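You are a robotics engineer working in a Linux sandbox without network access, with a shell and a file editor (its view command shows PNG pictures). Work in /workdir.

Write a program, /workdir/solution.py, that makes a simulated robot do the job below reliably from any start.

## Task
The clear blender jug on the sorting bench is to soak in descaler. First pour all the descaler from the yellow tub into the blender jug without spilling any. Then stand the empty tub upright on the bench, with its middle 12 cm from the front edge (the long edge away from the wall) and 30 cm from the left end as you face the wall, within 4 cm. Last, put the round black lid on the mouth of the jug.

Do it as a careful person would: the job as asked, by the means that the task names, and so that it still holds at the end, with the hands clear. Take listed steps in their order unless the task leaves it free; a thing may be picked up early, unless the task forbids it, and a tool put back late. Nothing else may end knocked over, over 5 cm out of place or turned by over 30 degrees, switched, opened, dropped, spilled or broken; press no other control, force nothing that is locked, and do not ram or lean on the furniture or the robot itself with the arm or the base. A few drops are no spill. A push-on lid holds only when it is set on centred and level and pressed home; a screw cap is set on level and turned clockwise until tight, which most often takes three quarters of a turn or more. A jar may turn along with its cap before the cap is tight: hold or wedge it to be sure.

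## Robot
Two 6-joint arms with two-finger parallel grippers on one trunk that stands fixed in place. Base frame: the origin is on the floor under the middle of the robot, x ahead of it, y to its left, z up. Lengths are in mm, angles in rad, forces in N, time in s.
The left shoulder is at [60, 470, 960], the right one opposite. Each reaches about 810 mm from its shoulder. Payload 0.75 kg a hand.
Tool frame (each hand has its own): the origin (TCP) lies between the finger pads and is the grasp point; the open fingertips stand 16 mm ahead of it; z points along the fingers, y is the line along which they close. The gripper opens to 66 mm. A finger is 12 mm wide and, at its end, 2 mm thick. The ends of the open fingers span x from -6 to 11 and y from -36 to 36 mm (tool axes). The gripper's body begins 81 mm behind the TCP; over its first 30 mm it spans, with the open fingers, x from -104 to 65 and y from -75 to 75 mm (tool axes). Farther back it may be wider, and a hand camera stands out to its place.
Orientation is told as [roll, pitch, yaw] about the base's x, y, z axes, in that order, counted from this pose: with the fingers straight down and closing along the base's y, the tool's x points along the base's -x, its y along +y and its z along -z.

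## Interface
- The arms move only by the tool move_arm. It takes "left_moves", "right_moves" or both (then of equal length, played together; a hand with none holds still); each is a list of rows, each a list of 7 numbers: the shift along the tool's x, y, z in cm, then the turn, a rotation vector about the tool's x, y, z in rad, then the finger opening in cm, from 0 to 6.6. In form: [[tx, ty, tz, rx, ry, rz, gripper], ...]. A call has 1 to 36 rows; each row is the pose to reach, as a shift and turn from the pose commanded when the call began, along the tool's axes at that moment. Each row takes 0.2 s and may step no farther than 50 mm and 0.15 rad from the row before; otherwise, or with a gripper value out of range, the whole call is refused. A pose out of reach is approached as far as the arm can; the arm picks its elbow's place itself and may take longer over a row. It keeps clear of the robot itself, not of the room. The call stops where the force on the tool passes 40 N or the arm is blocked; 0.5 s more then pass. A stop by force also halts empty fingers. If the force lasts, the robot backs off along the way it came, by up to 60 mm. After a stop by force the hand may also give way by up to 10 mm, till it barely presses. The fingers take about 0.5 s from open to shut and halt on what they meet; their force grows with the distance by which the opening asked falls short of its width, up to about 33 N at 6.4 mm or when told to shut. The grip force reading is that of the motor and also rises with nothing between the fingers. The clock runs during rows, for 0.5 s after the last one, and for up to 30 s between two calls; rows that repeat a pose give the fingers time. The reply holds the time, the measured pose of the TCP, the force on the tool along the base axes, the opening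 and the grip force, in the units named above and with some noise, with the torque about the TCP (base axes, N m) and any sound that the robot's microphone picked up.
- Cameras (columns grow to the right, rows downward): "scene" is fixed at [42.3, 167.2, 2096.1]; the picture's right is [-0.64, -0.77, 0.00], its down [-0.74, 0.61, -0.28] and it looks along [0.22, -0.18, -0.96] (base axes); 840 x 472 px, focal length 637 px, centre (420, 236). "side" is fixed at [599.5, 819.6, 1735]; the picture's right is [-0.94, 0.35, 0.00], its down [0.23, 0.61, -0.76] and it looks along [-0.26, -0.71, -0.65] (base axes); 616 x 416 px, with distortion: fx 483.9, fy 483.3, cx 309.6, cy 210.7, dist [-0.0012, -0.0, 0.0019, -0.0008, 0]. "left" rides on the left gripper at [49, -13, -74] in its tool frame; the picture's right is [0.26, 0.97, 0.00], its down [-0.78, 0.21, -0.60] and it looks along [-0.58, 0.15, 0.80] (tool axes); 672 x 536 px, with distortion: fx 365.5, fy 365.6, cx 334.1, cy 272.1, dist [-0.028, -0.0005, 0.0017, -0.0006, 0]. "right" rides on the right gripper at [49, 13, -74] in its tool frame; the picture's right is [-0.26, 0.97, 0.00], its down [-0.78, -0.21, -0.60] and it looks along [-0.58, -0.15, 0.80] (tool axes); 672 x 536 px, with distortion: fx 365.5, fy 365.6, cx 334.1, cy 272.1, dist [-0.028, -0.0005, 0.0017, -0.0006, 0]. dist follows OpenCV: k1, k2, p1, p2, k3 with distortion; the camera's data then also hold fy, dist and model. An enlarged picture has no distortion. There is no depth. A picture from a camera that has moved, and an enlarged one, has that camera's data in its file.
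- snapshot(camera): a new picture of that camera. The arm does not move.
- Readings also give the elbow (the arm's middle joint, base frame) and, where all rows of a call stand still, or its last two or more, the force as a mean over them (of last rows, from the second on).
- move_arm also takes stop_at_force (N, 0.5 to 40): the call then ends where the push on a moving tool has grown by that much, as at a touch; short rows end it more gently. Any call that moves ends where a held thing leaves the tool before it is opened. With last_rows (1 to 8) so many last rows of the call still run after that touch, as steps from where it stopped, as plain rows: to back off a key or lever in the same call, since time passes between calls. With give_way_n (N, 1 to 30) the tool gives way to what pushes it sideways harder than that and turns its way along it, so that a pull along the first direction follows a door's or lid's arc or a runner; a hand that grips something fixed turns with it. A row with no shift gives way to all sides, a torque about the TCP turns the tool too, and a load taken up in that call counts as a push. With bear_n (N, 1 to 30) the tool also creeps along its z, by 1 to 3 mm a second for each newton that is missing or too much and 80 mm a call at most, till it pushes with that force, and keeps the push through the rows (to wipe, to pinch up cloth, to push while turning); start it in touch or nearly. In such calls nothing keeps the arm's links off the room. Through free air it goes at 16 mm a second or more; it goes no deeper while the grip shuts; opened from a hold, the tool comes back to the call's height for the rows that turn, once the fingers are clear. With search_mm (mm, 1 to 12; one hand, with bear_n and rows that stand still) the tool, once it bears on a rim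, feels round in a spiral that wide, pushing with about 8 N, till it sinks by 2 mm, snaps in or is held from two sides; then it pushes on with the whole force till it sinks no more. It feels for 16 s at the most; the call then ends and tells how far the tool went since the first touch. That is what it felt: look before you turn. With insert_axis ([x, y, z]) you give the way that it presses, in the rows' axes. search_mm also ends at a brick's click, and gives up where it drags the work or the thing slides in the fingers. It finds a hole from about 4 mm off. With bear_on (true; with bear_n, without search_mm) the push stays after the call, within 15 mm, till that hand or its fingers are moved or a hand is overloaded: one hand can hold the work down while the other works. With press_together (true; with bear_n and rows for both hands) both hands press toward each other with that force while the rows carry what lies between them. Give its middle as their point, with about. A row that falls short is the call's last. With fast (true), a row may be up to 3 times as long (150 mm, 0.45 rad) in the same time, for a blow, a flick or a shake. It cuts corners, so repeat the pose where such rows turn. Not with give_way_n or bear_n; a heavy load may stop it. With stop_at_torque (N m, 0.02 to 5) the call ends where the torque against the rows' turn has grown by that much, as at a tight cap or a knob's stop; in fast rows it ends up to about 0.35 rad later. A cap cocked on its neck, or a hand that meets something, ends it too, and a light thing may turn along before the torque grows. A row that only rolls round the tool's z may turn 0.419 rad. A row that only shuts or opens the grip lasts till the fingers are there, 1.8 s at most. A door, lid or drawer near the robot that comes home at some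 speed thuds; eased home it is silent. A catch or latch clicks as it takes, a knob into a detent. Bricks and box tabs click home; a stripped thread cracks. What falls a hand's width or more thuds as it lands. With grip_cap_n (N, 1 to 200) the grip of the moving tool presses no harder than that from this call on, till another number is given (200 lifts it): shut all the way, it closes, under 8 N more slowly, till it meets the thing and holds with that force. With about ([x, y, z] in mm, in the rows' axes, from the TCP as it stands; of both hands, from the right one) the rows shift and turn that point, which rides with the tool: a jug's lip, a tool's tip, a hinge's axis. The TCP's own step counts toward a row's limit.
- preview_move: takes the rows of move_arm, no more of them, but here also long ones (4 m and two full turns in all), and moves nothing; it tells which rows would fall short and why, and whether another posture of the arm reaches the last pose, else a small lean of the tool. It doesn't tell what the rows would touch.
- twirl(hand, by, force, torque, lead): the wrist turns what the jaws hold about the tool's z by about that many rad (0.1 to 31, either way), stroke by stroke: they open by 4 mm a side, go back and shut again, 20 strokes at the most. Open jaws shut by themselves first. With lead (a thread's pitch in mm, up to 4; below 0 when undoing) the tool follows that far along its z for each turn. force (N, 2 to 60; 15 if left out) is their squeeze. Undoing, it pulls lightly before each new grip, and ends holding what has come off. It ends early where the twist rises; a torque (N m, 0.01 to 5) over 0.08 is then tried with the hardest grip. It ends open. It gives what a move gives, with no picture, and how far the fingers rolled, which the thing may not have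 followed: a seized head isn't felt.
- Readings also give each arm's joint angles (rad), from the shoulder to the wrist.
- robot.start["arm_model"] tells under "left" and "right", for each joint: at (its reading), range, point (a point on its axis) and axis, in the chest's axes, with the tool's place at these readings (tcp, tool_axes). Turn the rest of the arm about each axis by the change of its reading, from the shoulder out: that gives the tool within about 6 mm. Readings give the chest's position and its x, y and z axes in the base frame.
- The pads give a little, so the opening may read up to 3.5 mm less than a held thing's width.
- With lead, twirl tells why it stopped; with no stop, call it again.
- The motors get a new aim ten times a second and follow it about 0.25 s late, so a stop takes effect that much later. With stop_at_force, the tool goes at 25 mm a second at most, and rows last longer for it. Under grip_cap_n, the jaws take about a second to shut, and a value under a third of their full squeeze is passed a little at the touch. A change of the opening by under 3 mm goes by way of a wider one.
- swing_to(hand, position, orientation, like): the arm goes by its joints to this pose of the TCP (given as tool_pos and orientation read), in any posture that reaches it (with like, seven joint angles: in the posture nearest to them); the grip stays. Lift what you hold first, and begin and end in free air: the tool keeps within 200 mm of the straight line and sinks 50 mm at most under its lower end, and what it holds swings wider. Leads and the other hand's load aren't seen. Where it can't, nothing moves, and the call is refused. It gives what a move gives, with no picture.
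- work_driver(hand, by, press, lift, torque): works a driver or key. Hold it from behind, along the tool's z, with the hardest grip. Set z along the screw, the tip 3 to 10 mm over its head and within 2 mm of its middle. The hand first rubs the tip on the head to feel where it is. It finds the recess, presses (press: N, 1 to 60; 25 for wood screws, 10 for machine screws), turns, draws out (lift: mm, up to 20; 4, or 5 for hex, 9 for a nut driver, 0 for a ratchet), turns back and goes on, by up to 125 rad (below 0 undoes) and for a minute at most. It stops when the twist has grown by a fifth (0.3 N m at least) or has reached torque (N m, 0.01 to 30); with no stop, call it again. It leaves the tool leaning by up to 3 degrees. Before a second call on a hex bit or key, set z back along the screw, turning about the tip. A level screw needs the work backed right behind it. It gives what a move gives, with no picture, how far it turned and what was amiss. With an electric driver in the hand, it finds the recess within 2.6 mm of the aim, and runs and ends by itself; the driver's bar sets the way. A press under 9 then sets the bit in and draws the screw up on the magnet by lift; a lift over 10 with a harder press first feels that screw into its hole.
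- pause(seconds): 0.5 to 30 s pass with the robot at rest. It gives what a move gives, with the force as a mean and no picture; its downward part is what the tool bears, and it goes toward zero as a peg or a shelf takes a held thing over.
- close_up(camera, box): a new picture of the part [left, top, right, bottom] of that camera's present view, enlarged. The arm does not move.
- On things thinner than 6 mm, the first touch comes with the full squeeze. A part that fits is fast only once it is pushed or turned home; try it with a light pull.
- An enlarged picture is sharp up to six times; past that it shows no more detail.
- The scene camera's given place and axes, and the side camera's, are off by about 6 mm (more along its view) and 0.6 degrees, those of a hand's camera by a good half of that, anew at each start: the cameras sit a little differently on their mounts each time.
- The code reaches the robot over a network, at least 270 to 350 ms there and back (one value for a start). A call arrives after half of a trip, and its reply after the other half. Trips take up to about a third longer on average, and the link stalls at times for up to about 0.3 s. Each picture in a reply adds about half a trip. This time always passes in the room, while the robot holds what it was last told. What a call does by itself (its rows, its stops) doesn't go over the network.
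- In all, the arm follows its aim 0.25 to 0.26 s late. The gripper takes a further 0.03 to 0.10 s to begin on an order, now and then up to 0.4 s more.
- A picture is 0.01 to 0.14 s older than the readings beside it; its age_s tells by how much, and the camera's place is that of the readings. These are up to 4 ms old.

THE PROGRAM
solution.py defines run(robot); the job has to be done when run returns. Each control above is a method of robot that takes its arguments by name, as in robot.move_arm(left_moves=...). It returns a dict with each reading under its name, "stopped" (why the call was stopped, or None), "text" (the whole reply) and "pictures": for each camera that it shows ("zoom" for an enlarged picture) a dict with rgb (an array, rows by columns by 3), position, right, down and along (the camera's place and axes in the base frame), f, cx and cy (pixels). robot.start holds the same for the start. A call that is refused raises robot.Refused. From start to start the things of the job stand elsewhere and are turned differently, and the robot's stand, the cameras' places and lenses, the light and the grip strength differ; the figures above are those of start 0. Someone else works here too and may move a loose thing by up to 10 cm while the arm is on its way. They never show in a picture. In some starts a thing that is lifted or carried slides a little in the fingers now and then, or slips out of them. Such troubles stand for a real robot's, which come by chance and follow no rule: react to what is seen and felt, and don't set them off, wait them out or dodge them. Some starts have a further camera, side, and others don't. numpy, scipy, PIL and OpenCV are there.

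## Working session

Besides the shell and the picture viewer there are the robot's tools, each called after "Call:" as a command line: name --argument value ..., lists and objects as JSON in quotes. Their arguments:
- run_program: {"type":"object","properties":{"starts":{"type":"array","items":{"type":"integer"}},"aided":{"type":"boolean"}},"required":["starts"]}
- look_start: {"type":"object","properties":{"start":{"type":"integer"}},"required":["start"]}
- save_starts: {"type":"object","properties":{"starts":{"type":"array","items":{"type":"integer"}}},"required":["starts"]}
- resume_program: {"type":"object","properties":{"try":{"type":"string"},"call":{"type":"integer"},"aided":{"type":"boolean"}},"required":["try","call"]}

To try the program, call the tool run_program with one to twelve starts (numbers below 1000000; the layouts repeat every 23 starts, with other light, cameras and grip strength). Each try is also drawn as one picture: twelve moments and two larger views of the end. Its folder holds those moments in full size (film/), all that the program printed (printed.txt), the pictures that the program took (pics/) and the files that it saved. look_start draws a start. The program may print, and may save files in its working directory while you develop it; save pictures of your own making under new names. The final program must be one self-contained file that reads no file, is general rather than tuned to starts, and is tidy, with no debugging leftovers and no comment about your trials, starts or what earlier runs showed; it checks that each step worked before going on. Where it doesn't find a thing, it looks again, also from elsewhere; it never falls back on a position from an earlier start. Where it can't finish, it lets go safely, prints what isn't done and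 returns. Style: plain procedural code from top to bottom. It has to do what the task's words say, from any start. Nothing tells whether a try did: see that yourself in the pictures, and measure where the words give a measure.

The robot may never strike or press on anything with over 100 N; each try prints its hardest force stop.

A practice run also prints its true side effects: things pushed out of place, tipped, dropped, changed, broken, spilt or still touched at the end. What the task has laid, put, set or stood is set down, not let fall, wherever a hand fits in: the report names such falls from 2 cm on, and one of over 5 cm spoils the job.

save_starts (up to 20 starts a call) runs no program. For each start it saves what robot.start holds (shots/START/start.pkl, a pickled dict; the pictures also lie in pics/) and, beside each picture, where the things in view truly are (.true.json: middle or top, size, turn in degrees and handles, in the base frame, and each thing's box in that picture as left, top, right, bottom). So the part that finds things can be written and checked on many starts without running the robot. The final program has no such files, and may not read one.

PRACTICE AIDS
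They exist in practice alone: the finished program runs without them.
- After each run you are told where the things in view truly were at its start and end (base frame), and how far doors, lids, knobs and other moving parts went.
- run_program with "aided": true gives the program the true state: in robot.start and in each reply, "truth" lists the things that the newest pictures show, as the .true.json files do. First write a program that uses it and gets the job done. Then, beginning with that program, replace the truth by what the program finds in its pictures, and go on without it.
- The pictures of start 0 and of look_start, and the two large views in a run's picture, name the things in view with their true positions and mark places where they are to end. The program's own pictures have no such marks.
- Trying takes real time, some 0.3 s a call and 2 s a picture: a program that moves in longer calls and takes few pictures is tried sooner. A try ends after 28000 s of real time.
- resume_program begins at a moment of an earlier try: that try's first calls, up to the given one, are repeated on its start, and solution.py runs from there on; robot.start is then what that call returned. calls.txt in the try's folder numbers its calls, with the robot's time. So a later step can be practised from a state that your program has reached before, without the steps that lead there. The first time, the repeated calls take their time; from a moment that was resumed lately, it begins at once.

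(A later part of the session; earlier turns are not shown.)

```bash
cd /workdir; cat src/c_plan.py
```

```text
# ---------------------------------------------------------------- keeping clear of things

def box_gap(points, pose, low, high):
    """How far the points are outside a box that is given in a pose's frame."""
    beyond = np.abs((points - pose[0]) @ pose[1] - np.add(low, high) / 2) - np.subtract(high, low) / 2
    return np.linalg.norm(np.maximum(beyond, 0), axis=-1) + np.minimum(beyond.max(-1), 0)


def cylinder_gap(points, pose, radius, height):
    d = points - pose[0]
    out, over = np.hypot(d[..., 0], d[..., 1]) - radius, d[..., 2] - height
    return np.hypot(np.maximum(out, 0), np.maximum(over, 0)) + np.minimum(np.maximum(out, over), 0)


def room_gap(points, world, ignore=()):
    """How far the points are from the nearest known thing in the room."""
    frames = dict(world, robot=ORIGIN, wall=world.get('bench'))
    return np.min([gap(points, frames[name], *size) for gap, shapes in ((box_gap, BOXES), (cylinder_gap, CYLINDERS))
                   for name, *size in shapes if frames.get(name) and name not in ignore], 0)


def clearance(hand, q, tool_balls, world, ignore=()):
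    """The least gap between an arm at the joint angles q and the room or the other arm."""
    centres, radii = arm_balls(hand, q, tool_balls)
    other, other_radii = world[HANDS[hand == 'left']]
    square = (centres ** 2).sum(-1)[..., None] - 2 * centres @ other.T + (other ** 2).sum(-1)
    to_other = (np.sqrt(np.maximum(square, 0)) - other_radii - 25).min(-1)
    return (np.minimum(room_gap(centres, world, ignore), to_other) - radii).min(-1)


def with_arms_home(world):
    return dict(world, **{hand: arm_balls(hand, HOME, hand_balls(hand, OPEN['lid'])) for hand in HANDS})


def load_balls(name, hold):
    """Balls that make up the tub or the lid, in the frame of the tool that holds it in the pose hold."""
    if name == 'tub':
        radius = 12
        edge = ring(*(TUB_HALF - 10), 0, 22)[0]
        centres = np.concatenate([edge + z * UP for z in (10, 40, 70)])
    else:
        radius = 13
        centres = ring(*[LID_RADIUS - 12] * 3, 20)[0] + 13 * UP
    return np.c_[place(hold, centres), np.full(len(centres), radius)]


def with_load(balls, name, pose):
    """The balls, and more that cover the tub or the lid in a pose."""
    load = load_balls(name, pose)
    return np.r_[balls[0], load[:, :3], [middle_of(name, pose)]], np.r_[balls[1], load[:, 3] + 10, 50]


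def jug_share(world, balls):
    """How much of the jug's cone or rim the scene camera sees past the balls."""
    return max(share_in_view(world['eye'], part, world['jug'], balls) for part in ('cone', 'rim'))


def jug_share_past(hand, name, grip, pose, world):
    """The same past an arm that holds the tub or the lid in a pose."""
    centres, radii = arm_balls(hand, solve(hand, compose(pose, grip))[0], hand_balls(hand, WIDTH[name]))
    return jug_share(world, with_load((centres, radii + 15), name, pose))


def ease(hand, poses, tool_balls, world, ignore=()):
    """Joint angles for tool poses, and how comfortable each is: 1 is roomy, under 0 cannot be done."""
    q, slack = solve(hand, poses)
    rating = np.minimum(slack / .3, 1)
    able = rating > 0
    if able.any():
        rating[able] = np.minimum(rating[able], clearance(hand, q[able], tool_balls, world, ignore) / 40)
    return q, rating


def laden_balls(hand, name, grip):
    return np.r_[hand_balls(hand, WIDTH[name]), load_balls(name, inverse(grip))]


def bent_paths(hand, start, goal, bends, hold):
    """Tool poses along the line between two sets of joint angles, bent by a shift and a yaw at three points."""
    t = np.linspace(0, 1, 41)[:, None]
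    p, R = forward(hand, start + t * (goal - start))[0]
    if hold is not None:
        tilts = tilt_of(R @ hold[1])
        R = levelling(R @ hold[1], np.maximum(tilts[0] * (1 - 2 * t[:, 0]), tilts[-1] * (2 * t[:, 0] - 1))) @ R
    bend = np.c_[7 * t * (1 - t) ** 5, 16 * t ** 2 * (1 - t) ** 2, 7 * t ** 5 * (1 - t)] * [2, 1, 2] @ bends
    return p + bend[..., :3], turn(2, bend[..., 3] / 300) @ R


def route(hand, start, goal, tool_balls, world, ignore=(), hold=None):
    """Tool poses from the joint angles start to goal, clear of the room, or None. A held thing is kept level."""
    ends = np.array([start, goal])
    end_gap, end_slack = clearance(hand, ends, tool_balls, world, ignore), solve(hand, forward(hand, ends)[0])[1]
    rng, mean, spread = np.random.default_rng(0), np.zeros((3, 4)), np.full((3, 4), 60.)
    best = np.inf, np.zeros((3, 4)), None
    for batch in range(14):
        bends = np.r_[[best[1]], rng.normal(mean, spread, (59, 3, 4))]
        p, R = bent_paths(hand, start, goal, bends, hold)
        q, slack = solve(hand, (p, R))
        jumps = np.abs(np.diff(q, axis=1)).max(-1)
        gone = np.c_[np.zeros(len(p)), np.cumsum(np.linalg.norm(np.diff(p, axis=1), axis=-1) + 100 * jumps, 1)]
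        wanted = np.minimum(45, np.minimum(end_gap[0] + .1 * gone, end_gap[1] + .1 * (gone[:, -1:] - gone)))
        short = np.maximum(wanted - clearance(hand, q, tool_balls, world, ignore), 0) / (np.maximum(wanted, 0) / 3 + 3)
        strain = np.maximum(min(.12, end_slack.min()) - slack, 0) / .06
        worst = np.maximum(np.maximum(short, strain).max(1), jumps.max(1) / .35 * (jumps.max(1) > .35))
        cost = gone[:, -1] + 400 * worst + 800 * (short + strain).mean(1)
        order = cost.argsort()
        best = worst[order[0]], bends[order[0]], (p[order[0]], R[order[0]])
        if best[0] < .3 and (batch > 2 or order[0] == batch == 0):
            break
        mean, spread = bends[order[:6]].mean(0), .5 * spread + .5 * bends[order[:6]].std(0) + 2
    return best[2] if best[0] < 1 else None


def laden_route(hand, name, grip, start, goal, world):
    """Tool poses that take a held thing from one pose to another, or None."""
    (first, _), (last, slack) = (solve(hand, compose(pose, grip)) for pose in (start, goal))
    return route(hand, first, last, laden_balls(hand, name, grip), world, (name,), inverse(grip)) if slack > 0 else None


# ---------------------------------------------------------------- choosing grips

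def leaning_tool(heading, lean, side):
    """A tool that leans from straight down toward a heading; its fingers close across that heading."""
    return turn(2, heading) @ turn(1, np.pi - lean) @ turn(2, np.pi * side)


def backed_off(tool, by):
    """The tool's pose on its way in to a grip, this far short of it."""
    return shifted(tool, by * unit(.25 * UP - tool[1][..., 2]))


def clears_tub(frame, grip, half, out):
    """Whether the hand stays off the tub on its way in to a grip on the wall at x = out of a frame in the tub."""
    way_in = compose(inverse(frame), backed_off(grip, np.arange(0, 41, 5.)[:, None]))
    walls = [((-out, y, 0), (out, y + TUB_WALL, TUB_HEIGHT)) for y in (-half, half - TUB_WALL)]
    return all((box_gap(place(way_in, balls[:, :3] * [1, 0, 1]), ORIGIN, *wall) - balls[:, 3]).min() > least
               for balls, least in ((palm_balls('left'), 6), (FINGER_BALLS, 4)) for wall in walls)


@cache
def tub_grips():
    """Tool poses in the tub's frame that pinch one wall, as near its middle as the hand's shape allows."""
    grips = []
    for wall in (0, 1):
        frame, (out, half) = (np.zeros(3), turn(2, wall * np.pi / 2)), np.roll(TUB_HALF, wall)
        for lean in np.radians([0, 15, 25, 35, 42, 49, 55]):
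            for way, side in ((1, 0), (1, 1), (-1, 0), (-1, 1))[:4 if lean else 2]:
                tries = [compose(frame, (np.array([out - TUB_WALL / 2, way * ahead, TUB_HEIGHT - 12]),
                                         leaning_tool(way * np.pi / 2, lean, side))) for ahead in range(0, 21, 2)]
                grips += [grip for grip in tries if clears_tub(frame, grip, half, out)][:1]
    return grips


def lid_grips():
    """Tool poses in the lid's frame that pinch the knob with the fingertips just over the flange."""
    grips = []
    for lean, side in product(np.radians(np.arange(15, 66, 5)), (0, 1)):
        R = leaning_tool(0., lean, side)
        pad = R @ [4.5, 0, 10]
        lowest = (R @ [[0, 9], [0, 0], [16, 16]])[2].min()
        grips.append((np.array([-pad[0], -pad[1], LID_FLANGE + 3 - lowest]), R))
    return grips


def hands_and_grips(name):
    return [(hand, grip) for hand in HANDS for grip in (tub_grips() if name == 'tub' else lid_grips())]


def turned_about(spots, yaws):
    """Level poses on each of the spots with each of the yaws."""
    return np.repeat(spots, len(yaws), 0), np.tile(turn(2, yaws), (len(spots), 1, 1))


def one_of(poses, index):
    return poses[0][index], poses[1][index]


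def grip_ease(hand, name, poses, grip, world):
    """How comfortable it is to come in to a grip, to lift, and to leave, for each of a thing's poses."""
    tool = compose(poses, grip)
    places = [backed_off(tool, by)[0] for by in (0, APPROACH / 2, APPROACH)] + [tool[0] + LIFT * UP]
    q, slack = solve(hand, (np.array(places), tool[1]))
    rating = np.where(np.abs(q - q[0]).max((0, 2)) < 1, np.minimum(slack.min(0) / .3, 1), -1)
    able = rating > .1
    if able.any():
        balls, support = hand_balls(hand, OPEN[name]), 'jug' if poses[0][0, 2] > BENCH_Z + 100 else 'bench'
        rating[able] = np.min([rating[able], clearance(hand, q[:, able], balls, world, (name, support)).min(0) / 40,
                               clearance(hand, q[0, able], palm_balls(hand), world, (name,)) / 25], 0)
    return rating


def best_way_round(hand, name, grip, world):
    """Of the poses in which a thing looks the same, the one that suits a grip best, as (ease, pose)."""
    spot, R = world[name]
    poses = turned_about([spot], np.arctan2(R[1, 0], R[0, 0]) + (YAWS[::len(YAWS) // 2] if name == 'tub' else YAWS))
    rating = grip_ease(hand, name, poses, grip, world)
    return rating.max(), one_of(poses, rating.argmax())


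def look_pose(hand, name, pose, grip, world):
    """A tool pose near the way in to a grip from which the hand's camera and the scene camera both see a thing.

    It leaves a wide berth, because up to this look the arm and the scene camera may disagree by some centimetres.
    """
    yaw, pitch, away = np.array([*product((0, -.35, .35, -.7, .7), (0, -.26, .26, -.52, .52), (325, 285, 245, 205))]).T
    R, way_in = turn(2, yaw) @ pose[1] @ grip[1] @ turn(1, pitch), backed_off(compose(pose, grip), APPROACH)
    ray, balls = R @ OVER_FINGERS, hand_balls(hand, OPEN[name])
    poses = middle_of(name, pose) - away[:, None] * ray - R @ CAMERA, R
    q, slack = solve(hand, poses)
    rating = np.minimum(slack / .15, clearance(hand, q, balls, world) / 55)
    centres, radii = arm_balls(hand, q, balls)
    shown = np.minimum([share_in_view(world['eye'], name, pose, (arm, radii + 15)) for arm in centres], .5)
    view = np.interp(-ray[:, 2], (0, .7, .9, 1), (0, .7, .7, .5)) + shown - np.abs(away - 285) / 1000
    merit = 1.5 * np.minimum(rating, 1) + view - .3 * np.abs(q - solve(hand, way_in)[0]).max(1) - .1 * np.abs(yaw)
    return one_of(poses, np.where(rating > .2, merit, -np.inf).argmax()) if rating.max() > .2 else way_in


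def standing_room(name, poses, world):
    """How much room a thing has round it in each of the poses: 1 is enough."""
    body = load_balls(name, ORIGIN)
    return np.minimum((room_gap(place(poses, body[:, :3]), world, (name, 'bench')) - body[:, 3]).min(-1) / 20, 1)


def best_rest(hand, name, grip, spots, costs, world):
    """The best pose in which to set a held thing down on one of the spots, as (ease less the spot's cost, pose)."""
    poses = turned_about(spots, YAWS)
    rating = standing_room(name, poses, world)
    able = rating > .1
    if able.any():
        rating[able] = np.minimum(rating[able], grip_ease(hand, name, one_of(poses, able), grip, world))
    rating = np.where(rating > .1, rating * (1 - np.repeat(costs, len(YAWS))), -1)
    return rating.max(), one_of(poses, rating.argmax())


def rest_on_spot(hand, grip, world):
    """The best pose for the held tub on its spot or a little off it, as (ease, pose)."""
    best = -1, None
    for off in (0, 11, 22):
        spots = place(world['bench'], TUB_SPOT + off * turn(2, np.arange(8 if off else 1) * np.pi / 4)[:, :, 0])
        if best[0] < 1 - off / 32:
            rest = best_rest(hand, 'tub', grip, spots, [off / 32] * len(spots), world)
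            best = rest if rest[0] > best[0] else best
    return best


def bench_spots(world):
    return place(world['bench'], np.array([[x, y, 0.] for x in range(-160, 161, 40) for y in range(-260, 221, 40)]))


def seat_of(jug):
    return jug[0] + (JUG_HEIGHT - LID_SKIRT) * UP


def rest_on_jug(hand, grip, world):
    """The best pose for the held lid on the jug, as (ease, pose); the scene camera should see its edge."""
    poses = turned_about([seat_of(world['jug'])], YAWS)
    rating = grip_ease(hand, 'lid', poses, grip, world)
    edge = ring(*[LID_RADIUS] * 3, 15)[0] + poses[0][0] + 18 * UP
    for k in np.nonzero(rating > .1)[0]:
        balls = arm_balls(hand, solve(hand, compose(one_of(poses, k), grip))[0], hand_balls(hand, WIDTH['lid']))
        rating[k] *= np.interp(hidden(world['eye'], edge, (balls[0], balls[1] + 8)).mean(), [.3, .6, .8], [1, .8, .3])
    return rating.max(), one_of(poses, rating.argmax())


POUR_TILTS, DRAINED = np.radians([15, 30, 45, 60, 75, 90, 104]), np.radians(98)
DRY_STAGES, WET_STAGES = np.radians([33, 43]), np.radians([55, 66, 82, 104, 104])


def tipped(foot, aside, spout, heading, tilt):
    """The tub tilted toward its direction spout, which faces heading, with that corner edge over a jug's foot.

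    The first of the liquid also runs down the outside, so at that time the edge's lower end is over the mouth as well.
    """
    degrees = np.degrees(tilt)
    lip = np.r_[np.sign([np.cos(spout), np.sin(spout)]) * (TUB_HALF - 3), TUB_HEIGHT]
    ahead = np.interp(degrees, [0, 30, 45, 60, 75, 90, 105], [-20, 5, 17, 18, -2, -6, -6])
    over = np.interp(degrees, [0, 30, 45, 60, 75, 90, 105], [130, 112, 92, 72, 55, 39, 35])
    R = turn(2, heading) @ turn(1, tilt) @ turn(2, -spout)
    offset = np.stack(np.broadcast_arrays(ahead, aside, JUG_HEIGHT + over), -1)
    return compose((foot, turn(2, heading)), (offset, np.eye(3)))[0] - R @ lip, R


def pour_pose(world, way, tilt):
    """The tub's pose at a tilt. A way to pour is (how far aside of the jug's middle, spout, heading by tilt)."""
    aside, spout, headings = way
    return tipped(world['jug'][0], aside, spout, np.interp(tilt, POUR_TILTS, headings), tilt)


def best_headings(q, rating):
    """From tables of joint angles and ease by tilt and heading, the easiest smooth run, as (ease, headings)."""
    best, came_from = rating[0], []
    for k in range(1, len(POUR_TILTS)):
        options = np.array([np.where(np.abs(np.roll(q[k - 1], by, 0) - q[k]).max(1) < .7,
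                                     np.minimum(np.roll(best, by), rating[k]) - .02 * abs(by), -1)
                            for by in (-1, 0, 1)])
        best = options.max(0)
        came_from.append(options.argmax(0) - 1)
    path = [best.argmax()]
    for step in came_from[::-1]:
        path.insert(0, path[0] - step[path[0] % len(YAWS)])
    return best.max(), YAWS[1] * np.array(path)


def best_pour(hand, grip, world, start=None):
    """The best way to pour with a grip, over a corner away from the fingers and with the jug in sight: (ease, way).

    If the tub's present pose is given as start, there is also a clear route from there.
    """
    held_wall = np.sign(grip[1][:2, 1] @ grip[0][:2]) * grip[1][:2, 1]
    corners = [corner for corner in ((1, 1), (-1, 1), (-1, -1), (1, -1)) if np.dot(corner, held_wall) < 0]
    best = -1, None
    for aside, angle, corner in product((0, -22, 22), np.radians([45, 22, 68]), corners):
        worth = (.7 if aside else 1) * (1 if abs(angle - np.pi / 4) < .1 else .95)
        spout = np.arctan2(corner[1] * np.sin(angle), corner[0] * np.cos(angle))
        poses = compose(tipped(world['jug'][0], aside, spout, YAWS, POUR_TILTS[:, None]), grip)
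        if worth * min(solve(hand, poses)[1].max(1).min() / .3, 1) <= max(best[0], .05):
            continue
        rating, headings = best_headings(*ease(hand, poses, hand_balls(hand, WIDTH['tub']), world, ('tub',)))
        way = aside, spout, headings
        share = jug_share_past(hand, 'tub', grip, pour_pose(world, way, DRY_STAGES[0]), world)
        worth *= np.interp(share, (.25, .5), (.75, 1))
        first = pour_pose(world, way, POUR_TILTS[0])
        if rating * worth > best[0] and (start is None or laden_route(hand, 'tub', grip, start, first, world)):
            best = rating * worth, way
    return best


# A use is (ease, hand, grip, the pose that the thing is first carried to).

def pouring_uses(world):
    uses = []
    for hand, grip in hands_and_grips('tub'):
        rating, way = best_pour(hand, grip, world)
        if rating > .15:
            rating = min(rating, .45 + .55 * max(rest_on_spot(hand, grip, world)[0], 0))
            uses.append((rating, hand, grip, pour_pose(world, way, POUR_TILTS[0])))
    return uses


def resting_uses(grips, rest):
    """The uses of (hand, grip) pairs that end in the pose which rest(hand, grip) gives."""
    rests = [(*rest(hand, grip), hand, grip) for hand, grip in grips]
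    return [(rating, hand, grip, shifted(pose, LIFT * UP)) for rating, pose, hand, grip in rests if rating > .15]


def standing_uses(world):
    return resting_uses(hands_and_grips('tub'), lambda hand, grip: rest_on_spot(hand, grip, world))


def covering_uses(world):
    return resting_uses(hands_and_grips('lid'), lambda hand, grip: rest_on_jug(hand, grip, world))


def regrip_places(name, uses, world):
    """Poses on the bench in which a thing can be gripped anew for one of the uses, and how well."""
    spots = bench_spots(world)
    poses = turned_about(spots, YAWS)
    room, later = standing_room(name, poses, world), np.zeros(len(poses[0]))
    for rating, hand, grip, _ in sorted(uses, key=lambda use: -use[0])[:10]:
        able = (room > .5) & (later < rating)
        if able.any():
            later[able] = np.clip(grip_ease(hand, name, one_of(poses, able), grip, world), later[able], rating)
    later = later.reshape(len(spots), 2 if name == 'tub' else len(YAWS), -1)
    later = np.minimum(np.broadcast_to(later.max(1, keepdims=True), later.shape).ravel(), room)
    later -= np.linalg.norm(poses[0] - world[name][0], axis=1) / 2000
    return one_of(poses, later > .2), later[later > .2]


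def rest_for_regrip(hand, name, grip, places, world):
    """The best of the places for a new grip to set a held thing down on, as (ease, pose)."""
    poses, later = places
    if not len(later):
        return -1, None
    rating = np.minimum(grip_ease(hand, name, poses, grip, world), later)
    return rating.max(), one_of(poses, rating.argmax())


def detour_uses(name, uses, world):
    """The uses that take a thing to a place on the bench where it can be gripped anew for one of the given uses."""
    places = regrip_places(name, uses, world)
    firsts = sorted(hands_and_grips(name), key=lambda first: -best_way_round(first[0], name, first[1], world)[0])
    return resting_uses(firsts[:8], lambda hand, grip: rest_for_regrip(hand, name, grip, places, world))


def choose(name, uses, world, failed):
    """The use that is best all the way from where the thing is, as (ease, hand, grip, its pose now, its next pose).

    A grip counts for less if it is like one of the failed ones, which are given as (thing, hand, tool's axes).
    """
    plans = []
    for rating, hand, grip, goal in uses:
        first, pose = best_way_round(hand, name, grip, world)
        alike = sum(np.sum(axes * (pose[1] @ grip[1])) > 2.8 for *what, axes in failed if what == [name, hand])
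        if min(first, rating) > .15:
            overall = .7 * min(first, rating) + .15 * (first + rating)
            plans.append((overall * .8 ** alike ** 2, hand, grip, pose, goal))
    for plan in sorted(plans, key=lambda plan: -plan[0])[:12]:
        _, hand, grip, pose, goal = plan
        if laden_route(hand, name, grip, shifted(pose, LIFT * UP), goal, world):
            return plan
    return None
```

```bash
cd /workdir; cat src/a_geom.py src/d_move.py
```

```text
"""Pour the descaler from the yellow tub into the blender jug, stand the tub on its spot, put the lid on the jug.

Lengths are in mm and angles in rad. A pose is a pair (position, rotation matrix); a thing's own frame has its
origin in the middle of its underside. The bench's frame has x toward the wall and y to the left.
"""
from functools import cache
from itertools import product

import cv2
import numpy as np
from scipy import ndimage
from scipy.spatial.transform import Rotation, Slerp

UP = np.array([0., 0., 1.])
HANDS = ('left', 'right')
THINGS, LOOSE = ('tub', 'bench', 'jug', 'lid', 'scale'), ('tub', 'jug', 'lid')
ORIGIN = np.zeros(3), np.eye(3)
EXACT = 1e-3
YAWS = np.radians(np.arange(0, 360, 10))

BENCH_Z = 860.
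BENCH_HALF = np.array([250., 370.])
TUB_SPOT = np.array([-BENCH_HALF[0] + 120, BENCH_HALF[1] - 300, 0.])
BOARD_BOX = ((155, -195, 280), (260, 175, 530))
SCALE_BOXES = (((-140, -120, 12), (115, 120, 65)), ((-62, -128, 65), (100, 128, 105)),
               ((100, -20, 65), (135, 20, 165)), ((100, -92, 165), (140, 92, 260)))
TUB_HALF, TUB_HEIGHT, TUB_CORNER, TUB_WALL = np.array([65., 50.]), 80., 9., 2.7
TUB_BOX = np.r_[-TUB_HALF, 0], np.r_[TUB_HALF, TUB_HEIGHT]
JUG_RADIUS, JUG_HEIGHT, JUG_CONE = 70., 205., (28.5, 32.)
JUG_HANDLE = np.array([[80, 0, 182], [95, 0, 180], [107, 0, 165], [106, 0, 135], [104, 0, 105], [90, 0, 87],
                       [75, 0, 80.]])
LID_RADIUS, LID_HEIGHT, LID_SKIRT, LID_FLANGE, KNOB_RADIUS = 74., 39., 12., 27., 25.
BOXES = [('robot', (-300, -610, 700), (180, 610, 833)), ('robot', (-300, -220, 833), (0, 220, 1700)),
         ('bench', np.r_[-BENCH_HALF, -800], np.r_[BENCH_HALF, 0]), ('wall', (250, -600, -800), (450, 600, 2000)),
         ('wall', *BOARD_BOX), ('jug', (55, -10, 70), (120, 10, 192)), ('tub', *TUB_BOX),
         *[('scale', *box) for box in SCALE_BOXES]]
CYLINDERS = [('jug', JUG_RADIUS, JUG_HEIGHT), ('lid', LID_RADIUS, LID_FLANGE), ('lid', KNOB_RADIUS, LID_HEIGHT)]

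SHOULDER = {'left': np.array([60., 470., 960.]), 'right': np.array([60., -470., 960.])}
JOINT_LOW = np.array([-2.96, -1.81, 0.035, -2.96, 0.1, -2.96])
JOINT_HIGH = np.array([2.96, 1.22, 2.5, 2.96, 2.19, 2.96])
JOINT_LAG = np.array([0, .006, .0075, .004, .005, 0])
SHOULDER_LAG, SHOULDER_DROOP = np.outer([2.2e-5, 6e-5], [0, 1, 0, 0, 0, 0])
UPPER_ARM, FOREARM, HAND_LENGTH = np.array([60., 0., 300.]), 300., 200.
HOME = np.array([0, -.337, 1.585, 0, 1.901, 0])
# The slack left as the wrist gets farther from the shoulder: a stretched arm reads its friction as a large force.
REACH, REACH_SLACK = (500, 545, 575, 600, 700), (.75, .3, .11, 0, -1)
FINGER_BALLS = np.array([[4.5, 1.5, 11, 5.5], [0, 4, 0, 6], [7, 4, 0, 6], [-3, 7, -14, 8], [8, 7, -14, 8],
                         [-7, 11, -32, 11], [9, 11, -32, 11], [-15, 11, -54, 13], [16, 11, -50, 13], [0, 11, -70, 20]])
FINGER_EDGES = np.array([[[16.5, 17.6, -21.7], [9, 2.8, 14.3]], [[9, -.9, 14.3], [-.1, -.9, 14.3]],
                         [[-.1, -.9, 14.3], [-13.1, 2.7, -21.7]]])
CAMERA, OVER_FINGERS = np.array([49., 0., -74.]), np.array([-.29, 0., .957])
WIDTH = {'tub': TUB_WALL, 'lid': 2 * KNOB_RADIUS}
OPEN = {'tub': 40., 'lid': 66.}
SLIDE = {'tub': 13., 'lid': 4.}
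MIDDLE = {'tub': TUB_HEIGHT / 2, 'lid': LID_HEIGHT / 2}
APPROACH, LIFT = 80., 30.


class Trouble(Exception):
    """A step did not work out."""


# ---------------------------------------------------------------- geometry

def turn(axis, angle):
    """Rotation matrices about the x (0), y (1) or z (2) axis."""
    angle = np.asarray(angle, float)
    i, j = (axis + 1) % 3, (axis + 2) % 3
    R = np.zeros(angle.shape + (3, 3))
    R[..., axis, axis] = 1
    R[..., i, i] = R[..., j, j] = np.cos(angle)
    R[..., j, i] = np.sin(angle)
    R[..., i, j] = -np.sin(angle)
    return R


def rotation(vectors):
    vectors = np.asarray(vectors, float)
    return Rotation.from_rotvec(vectors.reshape(-1, 3)).as_matrix().reshape(vectors.shape + (3,))


def unit(v):
    return v / (np.linalg.norm(v, axis=-1, keepdims=True) + 1e-12)


def compose(a, b):
    """The pose b, given in the frame of pose a, in the frame that a is given in."""
    return a[0] + np.einsum('...ij,...j->...i', a[1], b[0]), a[1] @ b[1]


def inverse(pose):
    R = np.swapaxes(pose[1], -1, -2)
    return -np.einsum('...ij,...j->...i', R, pose[0]), R


def place(pose, points):
    """Points of a pose's frame in the outer frame."""
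    return pose[0][..., None, :] + points @ np.swapaxes(pose[1], -1, -2)


def shifted(pose, by):
    return pose[0] + by, pose[1]


def turned(pose, R):
    """The pose turned about its own axes."""
    return pose[0], pose[1] @ R


def middle_of(name, pose):
    return pose[0] + MIDDLE[name] * pose[1][:, 2]


def on_bench(xy, yaw=0.):
    return np.array([xy[0], xy[1], BENCH_Z]), turn(2, yaw)


def tilt_of(R):
    return np.arccos(np.clip(R[..., 2, 2], -1, 1))


def levelling(R, keep=0.):
    """The rotation that brings the z axis of R back to within the angle keep of upright."""
    return rotation(unit(np.cross(R[..., 2], UP)) * np.maximum(tilt_of(R) - keep, 0)[..., None])


def box_corners(low, high):
    return np.array([[x, y, z] for x in (low[0], high[0]) for y in (low[1], high[1]) for z in (low[2], high[2])], float)


def ring(half_x, half_y, corner, step=.8):
    """Points along a level rectangle with rounded corners, and their outward normals."""
    a = np.linspace(0, np.pi / 2, 25)
    arcs = [np.c_[sx * (half_x - corner) + corner * np.cos(a + k * np.pi / 2),
                  sy * (half_y - corner) + corner * np.sin(a + k * np.pi / 2)]
            for k, (sx, sy) in enumerate(((1, 1), (-1, 1), (-1, -1), (1, -1)))]
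    line = np.concatenate(arcs + [arcs[0][:1]])
    length = np.r_[0, np.cumsum(np.linalg.norm(np.diff(line, axis=0), axis=1))]
    s = np.linspace(0, length[-1], int(length[-1] / step), endpoint=False)
    points = np.c_[np.interp(s, length, line[:, 0]), np.interp(s, length, line[:, 1]), 0 * s]
    return points, np.cross(unit(np.roll(points, -1, 0) - np.roll(points, 1, 0)), UP)


# ---------------------------------------------------------------- the arms' kinematics and shape

def forward(hand, q):
    """The tool's pose, the elbow and the wrist at the joint angles q."""
    waist = turn(2, q[..., 0])
    fore = waist @ turn(1, q[..., 1] + q[..., 2])
    elbow = SHOULDER[hand] + waist @ turn(1, q[..., 1]) @ UPPER_ARM
    wrist = elbow + FOREARM * fore[..., 2]
    R = fore @ turn(2, q[..., 3]) @ turn(1, q[..., 4]) @ turn(2, q[..., 5])
    return (wrist + HAND_LENGTH * R[..., 2], R), elbow, wrist


def solve(hand, pose):
    """Joint angles for a tool pose, and the slack: the way left to a joint's limit or the end of the reach."""
    w = pose[0] - HAND_LENGTH * pose[1][..., 2] - SHOULDER[hand]
    out, reach = np.hypot(w[..., 0], w[..., 1]), np.linalg.norm(w, axis=-1)
    upper, crank = np.linalg.norm(UPPER_ARM), np.arctan2(UPPER_ARM[0], UPPER_ARM[2])
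    bend = np.arccos(np.clip((reach ** 2 - upper ** 2 - FOREARM ** 2) / (2 * upper * FOREARM), -1, 1))
    q0 = np.arctan2(w[..., 1], w[..., 0])
    q1 = np.arctan2(out, w[..., 2]) - np.arctan2(FOREARM * np.sin(bend), upper + FOREARM * np.cos(bend)) - crank
    M = np.swapaxes(turn(2, q0) @ turn(1, q1 + bend + crank), -1, -2) @ pose[1]
    q = np.stack([q0, q1, bend + crank, np.arctan2(M[..., 1, 2], M[..., 0, 2]), tilt_of(M),
                  np.arctan2(M[..., 2, 1], -M[..., 2, 0])], -1)
    return q, np.minimum(np.minimum(q - JOINT_LOW, JOINT_HIGH - q).min(-1), np.interp(reach, REACH, REACH_SLACK))


def trailing(hand, q, sides):
    """How far the joints trail their command: friction holds each back from the side it moves to; the arm droops."""
    out = np.linalg.norm((forward(hand, q)[2] - SHOULDER[hand])[..., :2], axis=-1)[..., None]
    return sides * (JOINT_LAG + out * SHOULDER_LAG) - (out - 160) * SHOULDER_DROOP


def finger_balls(opening):
    """Balls (x, y, z, radius) round the fingers, in the tool's frame."""
    finger = FINGER_BALLS + [0, opening / 2, 0, 0]
    return np.r_[finger, finger * [1, -1, 1, 1]]


def palm_balls(hand):
    rail = [[x, y, -88, 18] for x in (-14, 10) for y in (-60, -30, 0, 30, 60)]
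    body = [[-88, 0, -105, 32], [-48, 0, -112, 22], [0, 0, -120, 34], [0, 0, -160, 34], [0, 0, -200, 34]]
    camera = [[53, 14 if hand == 'right' else -14, -80, 16]]
    return np.array(rail + body + camera, float)


def hand_balls(hand, opening):
    return np.r_[palm_balls(hand), finger_balls(opening)]


def arm_balls(hand, q, tool_balls):
    """Centres and radii of balls round the arm and round the given balls of the tool's frame."""
    tool, elbow, wrist = forward(hand, q)
    fore = wrist[..., None, :] + np.linspace(.125, 1, 8)[:, None] * (elbow - wrist)[..., None, :]
    upper = SHOULDER[hand] + np.linspace(.2, .8, 4)[:, None] * (elbow - SHOULDER[hand])[..., None, :]
    radii = np.r_[tool_balls[:, 3], 42, 50, [30] * 5, 45, [38] * 4]
    return np.concatenate([place(tool, tool_balls[:, :3]), fore, upper], -2), radii



# ---------------------------------------------------------------- moving

def tool_pose(state, hand):
    reading = state['reading']
    R = Rotation.from_euler('xyz', reading[hand + '_orientation']).as_matrix() * [-1, 1, -1]
    return np.array(reading[hand + '_tool_pos']), R


def joints(state, hand):
    return solve(hand, tool_pose(state, hand))[0]


def held_grip(state):
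    """The tool's pose, as it is read, in the frame of the held thing."""
    held = state['held']
    return turned(inverse(held['seen']), state['bias'][held['hand']].T)


def held_pose(state):
    return compose(tool_pose(state, state['held']['hand']), inverse(held_grip(state)))


def pressed(state, hand):
    """Whether the hand bears on something below it: it is pushed up harder than the joints' friction accounts for."""
    lever = tool_pose(state, hand)[0] - SHOULDER[hand]
    return np.cross(lever, state['reading'][hand + '_wrist_force']) @ unit(np.cross(lever, UP)) > 5500


def take_in(state, reading):
    state['reading'] = reading
    for hand in HANDS:
        state['world'][hand] = arm_balls(hand, joints(state, hand), hand_balls(hand, reading[hand + '_gripper_width']))


def play(state, hand, poses):
    """One call that takes the tool from where it is read to be through the poses, leading the joints by their lag."""
    q, sides = np.r_[[joints(state, hand)], solve(hand, poses)[0]], [state['sides'][hand]]
    for step in np.diff(q, axis=0):
        sides.append(np.clip(sides[-1] + np.clip(step / .002, -1, 1), -1, 1))
    aims = forward(hand, q + trailing(hand, q, np.array(sides)))[0]
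    p, R = compose(inverse(one_of(aims, 0)), one_of(aims, slice(1, None)))
    rows = np.c_[p / 10, Rotation.from_matrix(R).as_rotvec(), np.full(len(p), state['opening'][hand] / 10)]
    take_in(state, state['robot'].move_arm(**{hand + '_moves': rows.tolist()}))
    stopped = state['reading']['stopped']
    state['sides'][hand] = np.zeros(6) if stopped else sides[-1]
    if stopped:
        raise Trouble(f'the {hand} arm stopped: {stopped}')


def nudge(state, hand, by, rows=1):
    p, R = tool_pose(state, hand)
    play(state, hand, (p + np.outer(np.arange(1, rows + 1) / rows, by), np.array([R] * rows)))


def follow(state, hand, path, stride):
    """Move along a path of tool poses by at most stride a row, easing in and out of every call."""
    turns = Rotation.from_matrix(path[1])
    angles = (turns[:-1].inv() * turns[1:]).magnitude()
    steps = np.maximum(np.linalg.norm(np.diff(path[0], axis=0), axis=1), 280 * angles)
    gone = np.r_[0, np.cumsum(steps + 1e-3)]
    calls = int(np.ceil(1.5 * gone[-1] / stride / 36))
    t = np.linspace(0, 1, max(int(np.ceil(1.5 * gone[-1] / stride / calls)), 3) + 1)
    for call in range(calls):
        s = (call + t * t * (3 - 2 * t)) / calls * gone[-1]
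        p = np.stack([np.interp(s, gone, axis) for axis in path[0].T], -1)
        R = Slerp(gone, turns)(np.minimum(s, gone[-1])).as_matrix()
        now = tool_pose(state, hand)
        fading = 1 - t[:, None]
        p, R = p + fading * (now[0] - p[0]), rotation(fading * Rotation.from_matrix(now[1] @ R[0].T).as_rotvec()) @ R
        play(state, hand, (p[1:], R[1:]))


def go_straight(state, hand, goal, stride=12, within=np.inf):
    """Move the tool straight to a pose, and correct until it is read to be within that distance of it."""
    for _ in range(8):
        now = tool_pose(state, hand)
        follow(state, hand, (np.array([now[0], goal[0]]), np.array([now[1], goal[1]])), stride)
        if np.linalg.norm(tool_pose(state, hand)[0] - goal[0]) < within or pressed(state, hand):
            break


def rise(state, hand, by, stride=8):
    """Go straight up, if the arm reaches there."""
    goal = shifted(tool_pose(state, hand), by * UP)
    for _ in range(8 if solve(hand, goal)[1] > 0 else 0):
        go_straight(state, hand, goal, stride)
        if tool_pose(state, hand)[0][2] > goal[0][2] - max(by / 4, 4):
            break


def travel(state, hand, goal):
    """Take an empty hand to a tool pose by a clear route."""
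    path = route(hand, joints(state, hand), solve(hand, goal)[0], hand_balls(hand, state['opening'][hand]),
                 state['world'])
    if path is None:
        raise Trouble(f'the {hand} arm finds no clear route')
    follow(state, hand, path, 28)
    go_straight(state, hand, goal, within=10)


def back_off(state, hand):
    """Draw an open hand back from the thing between its fingers, as far as the arm comfortably goes."""
    rise(state, hand, 8)
    ways = backed_off(tool_pose(state, hand), np.arange(10, APPROACH + 1, 10)[:, None])
    reach = np.cumprod(solve(hand, ways)[1] > 0).sum()
    if reach:
        go_straight(state, hand, (ways[0][reach - 1], ways[1]))


def go_home(state):
    for hand in HANDS:
        if np.abs(joints(state, hand) - HOME).max() > .15:
            travel(state, hand, forward(hand, HOME)[0])


def lower(state, hand, most):
    """Go down in short steps, by at most this much, until the hand stops following; tells whether it did."""
    heights = [tool_pose(state, hand)[0][2]]
    while heights[0] - heights[-1] < most:
        nudge(state, hand, -2.5 * UP)
        heights.append(tool_pose(state, hand)[0][2])
        if len(heights) > 7 and heights[-5] - heights[-1] < 3.5:
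            return True
    return False
```

```bash
cd /workdir/dev; cat ed.py; echo ------; cat stub.py; echo ------; cat exp_pour.py; echo ------; cat t39.py; echo ------; cat t43.py; ls /workdir; ls /workdir/tries 2>/dev/null | tail -30
```

```text
def sub(f,a,b,n=1):
    f='/workdir/src/'+f; s=open(f).read(); assert s.count(a)==n,(f,a,s.count(a)); open(f,'w').write(s.replace(a,b))
def func(f,name,new):
    """Replace a whole top-level function."""
    import re
    f='/workdir/src/'+f; s=open(f).read()
    m=re.search(r'^def '+name+r'\(.*?(?=\n\n\n|\n\Z)',s,re.S|re.M); assert m,(f,name)
    s=s[:m.start()]+new.strip('\n')+s[m.end():] if new else s[:m.start()]+s[m.end()+3:]
    open(f,'w').write(s)
------
import sys; sys.path.insert(0,'/workdir/dev')
from harness import run
------
import sys,pickle,glob,json; sys.path.insert(0,'/workdir/dev')
import numpy as np, harness as H, main as M
from PIL import Image
def run(robot):
    q=open('/workdir/dev/queue.txt').read().splitlines(); open('/workdir/dev/queue.txt','w').write('\n'.join(q[1:]))
    c=dict(ahead=[-20,5,18,22,17,6,2],over=[130,112,92,72,55,39,35],add=0,side=0,up=0,stride=7,stages=[104],pics=0); c.update(eval(q[0])); print(q[0])
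    state,way,n=pickle.load(open(f"/workdir/runs/{c['run']}/state.pkl",'rb'))
    spy=H.Spy(robot); H.N[0]=n; state['robot']=spy
    D=[0,30,45,60,75,90,105]; A=c.get('A',D)
    def tipped(foot,spout,heading,tilt):
        d=np.degrees(tilt)
        lip=np.r_[np.sign([np.cos(spout),np.sin(spout)])*(M.TUB_HALF-3),M.TUB_HEIGHT]
        a=np.interp(d,A,c['ahead'])+c['add']; o=np.interp(d,D,c['over'])+c['up']; s=c['side']
        R=M.turn(2,heading)@M.turn(1,tilt)@M.turn(2,-spout)
        off=np.stack(np.broadcast_arrays(a*np.cos(heading)-s*np.sin(heading),a*np.sin(heading)+s*np.cos(heading),M.JUG_HEIGHT+o),-1)
        return foot+off-R@lip,R
    M.tipped=tipped
    way=(np.zeros(3),*way[1:])
    lip=np.r_[np.sign([np.cos(way[1]),np.sin(way[1])])*(M.TUB_HALF-3),40]
    print('spout',np.degrees(way[1]),'headings',np.degrees(way[2]))
    def note():
        spy.snapshot(camera='scene'); p=M.held_pose(state); t=H.T['tub'][1]; j=H.T['jug'][1]; a=np.radians(j['yaw'])
        jug=np.array(j['centre'])-25*np.array([np.cos(a),np.sin(a),0]); jug[2]=1065
        h=np.interp(M.tilt_of(p[1]),M.POUR_TILTS,way[2])
        print('tilt %.0f true %s'%(np.degrees(M.tilt_of(p[1])),t['tilt']),'true lip (ahead,side,over)',(np.array(t['centre'])+p[1]@lip-jug)@M.turn(2,h))
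    M.bring(state,M.pour_pose(state['world'],way,M.BRINK),within=4); note()
    for k,s in enumerate(c['stages']):
        M.tip(state,way,np.radians(s),c['stride'])
        if c['pics']:
            side=pickle.load(open(f"/workdir/shots/{c['run'][9:]}/start.pkl",'rb'))['pictures']['side']
            u=M.project(side,state['world']['jug'][0]+190*M.UP); hh=np.array([92,62.])
            Image.fromarray(spy.close_up(camera='side',box=np.r_[u-hh,u+hh].tolist())['pictures']['zoom']['rgb']).save(f'side{k}.png')
        note()
    spy.pause(seconds=3)
------
from t4 import *
D='/workdir/runs/043_start106/pics/'
p0=loadpic(D+'000_left.png'); home=(np.array([300.5,470.1,1158.]),forward('left',HOME)[0][1])
cam=carried(p0,inverse(home))
f,q=fit(cam,ORIGIN,lambda eye: finger_outline(eye,66),dark_step,(np.zeros((0,3)),np.zeros(0)),4,.006); cam=carried(cam,inverse(f)); print(q,f[0])
fb=finger_balls(2.7); balls=(fb[:,:3],fb[:,3]+3)
grips=[g for g in tub_grips() if abs(g[0][1]-48.6)<.3 and abs(np.degrees(np.pi-tilt_of(g[1]))-25)<1 and g[1][2,0]>0]
for g in grips:
  pose=inverse(g)
  for n in ('038','040'):
    pic=dict(cam,rgb=loadpic(D+n+'_left.png')['rgb'])
    best=None
    for wd_ in (1,2,4,6):
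      for dz in (0,8,16,22):
        st=compose(inverse(g),(np.array([0,0,-dz]),np.eye(3)))
        r,q=fit(pic,st,tub_outline,yellow_step,balls,np.array([2,1,2])*wd_,np.array([.005,.03,.005])*wd_)
        if best is None or q>best[0]: best=q,r
    gg=inverse(best[1]); print(n,g[0],'q %.2f'%best[0],'tcp in tub',gg[0],'tip',place(gg,np.array([[4.5,0,16.]]))[0],'lean %.1f'%np.degrees(np.pi-tilt_of(gg[1])))
# clearance at look pose
w=wd(14)
print({k:w[k][0] for k in THINGS})
u=pouring_uses(w);p=choose('tub',u,w,[]); print(show(p))
_,h,g,pose,goal=p
lp=look_pose(h,'tub',pose,g,w); q=solve(h,lp)[0]; print(lp[0],clearance(h,q,hand_balls(h,40),w))
------
from t4 import *
from util import back
D='/workdir/runs/045_start120/pics/'
z=loadpic(D+'174_zoom.png')
jug=match(z,'cone',on_bench((313,11)),NOB,(15,15,EXACT)); jug=match(z,'rim',jug,NOB,(3,3,EXACT)); print('jug',jug[0])
s=840/900
for uv in ((1247-900,940-505),(1283-900,953-505),(1238-900,966-505),(1347-900,945-505)):
    print('drop rel jug',back(z,np.array(uv)*s,860)-jug[0])
# tub poses from hand-picked corners
from scipy.optimize import least_squares
C={'121':{(1,1,1):(447,88),(1,-1,1):(325,130),(-1,-1,1):(512,297),(1,-1,0):(280,258),(-1,-1,0):(457,418)},
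   '126':{(1,1,1):(1347-900,106),(1,-1,1):(1236-900,122),(-1,-1,1):(1432-900,270),(1,-1,0):(1178-900,257),(-1,-1,0):(1365-900,407)},
   '130':{(1,1,1):(443,628-505),(1,-1,1):(345,615-505),(-1,-1,1):(540,746-505),(1,-1,0):(276,754-505),(-1,-1,0):(468,893-505)}}
for n,c in C.items():
    pic=dict(loadpic(D+n+'_zoom.png'),size_doubt=.01)
    best=None
    for sy in (1,-1):
      X=np.array([[k[0]*63,sy*k[1]*48,k[2]*78+1] for k in c]); U=np.array(list(c.values()))*s
      for yaw in range(0,360,45):
        f=lambda v:(project(pic,place((v[:3],rotation(v[3:])),X))-U).ravel()
        r=least_squares(f,np.r_[280,0,1150,Rotation.from_matrix(turn(2,np.radians(yaw))@turn(1,.8)).as_rotvec()])
        if best is None or r.cost<best[0]: best=r.cost,r.x,sy
    pose=best[1][:3],rotation(best[1][3:]); sy=best[2]
    pose,q=fit(pic,pose,tub_outline,yellow_step,NOB,(4,4,10),.03)
    down=-pose[1][2]; head=np.arctan2(pose[1][1,2],pose[1][0,2])
    print(n,'q %.2f'%q,'tilt %.0f'%np.degrees(tilt_of(pose[1])),'spout %.0f'%np.degrees(np.arctan2(down[1],down[0])),'heading %.0f'%np.degrees(head))
    for nm,p in (('lip',(62,sy*47,80)),('foot',(62,sy*47,0)),('other lip',(-62,sy*47,80)),('other foot',(-62,sy*47,0))):
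        d=place(pose,np.array([p],float))[0]-jug[0]-205*UP; print('   ',nm,d,'ahead/aside',d@turn(2,head))
dev
out
pics
runs
shots
solution.py
src
src_v1
src_v2
src_v3
src_v4
src_v5
src_v6
src_v7
src_v8
start0
```

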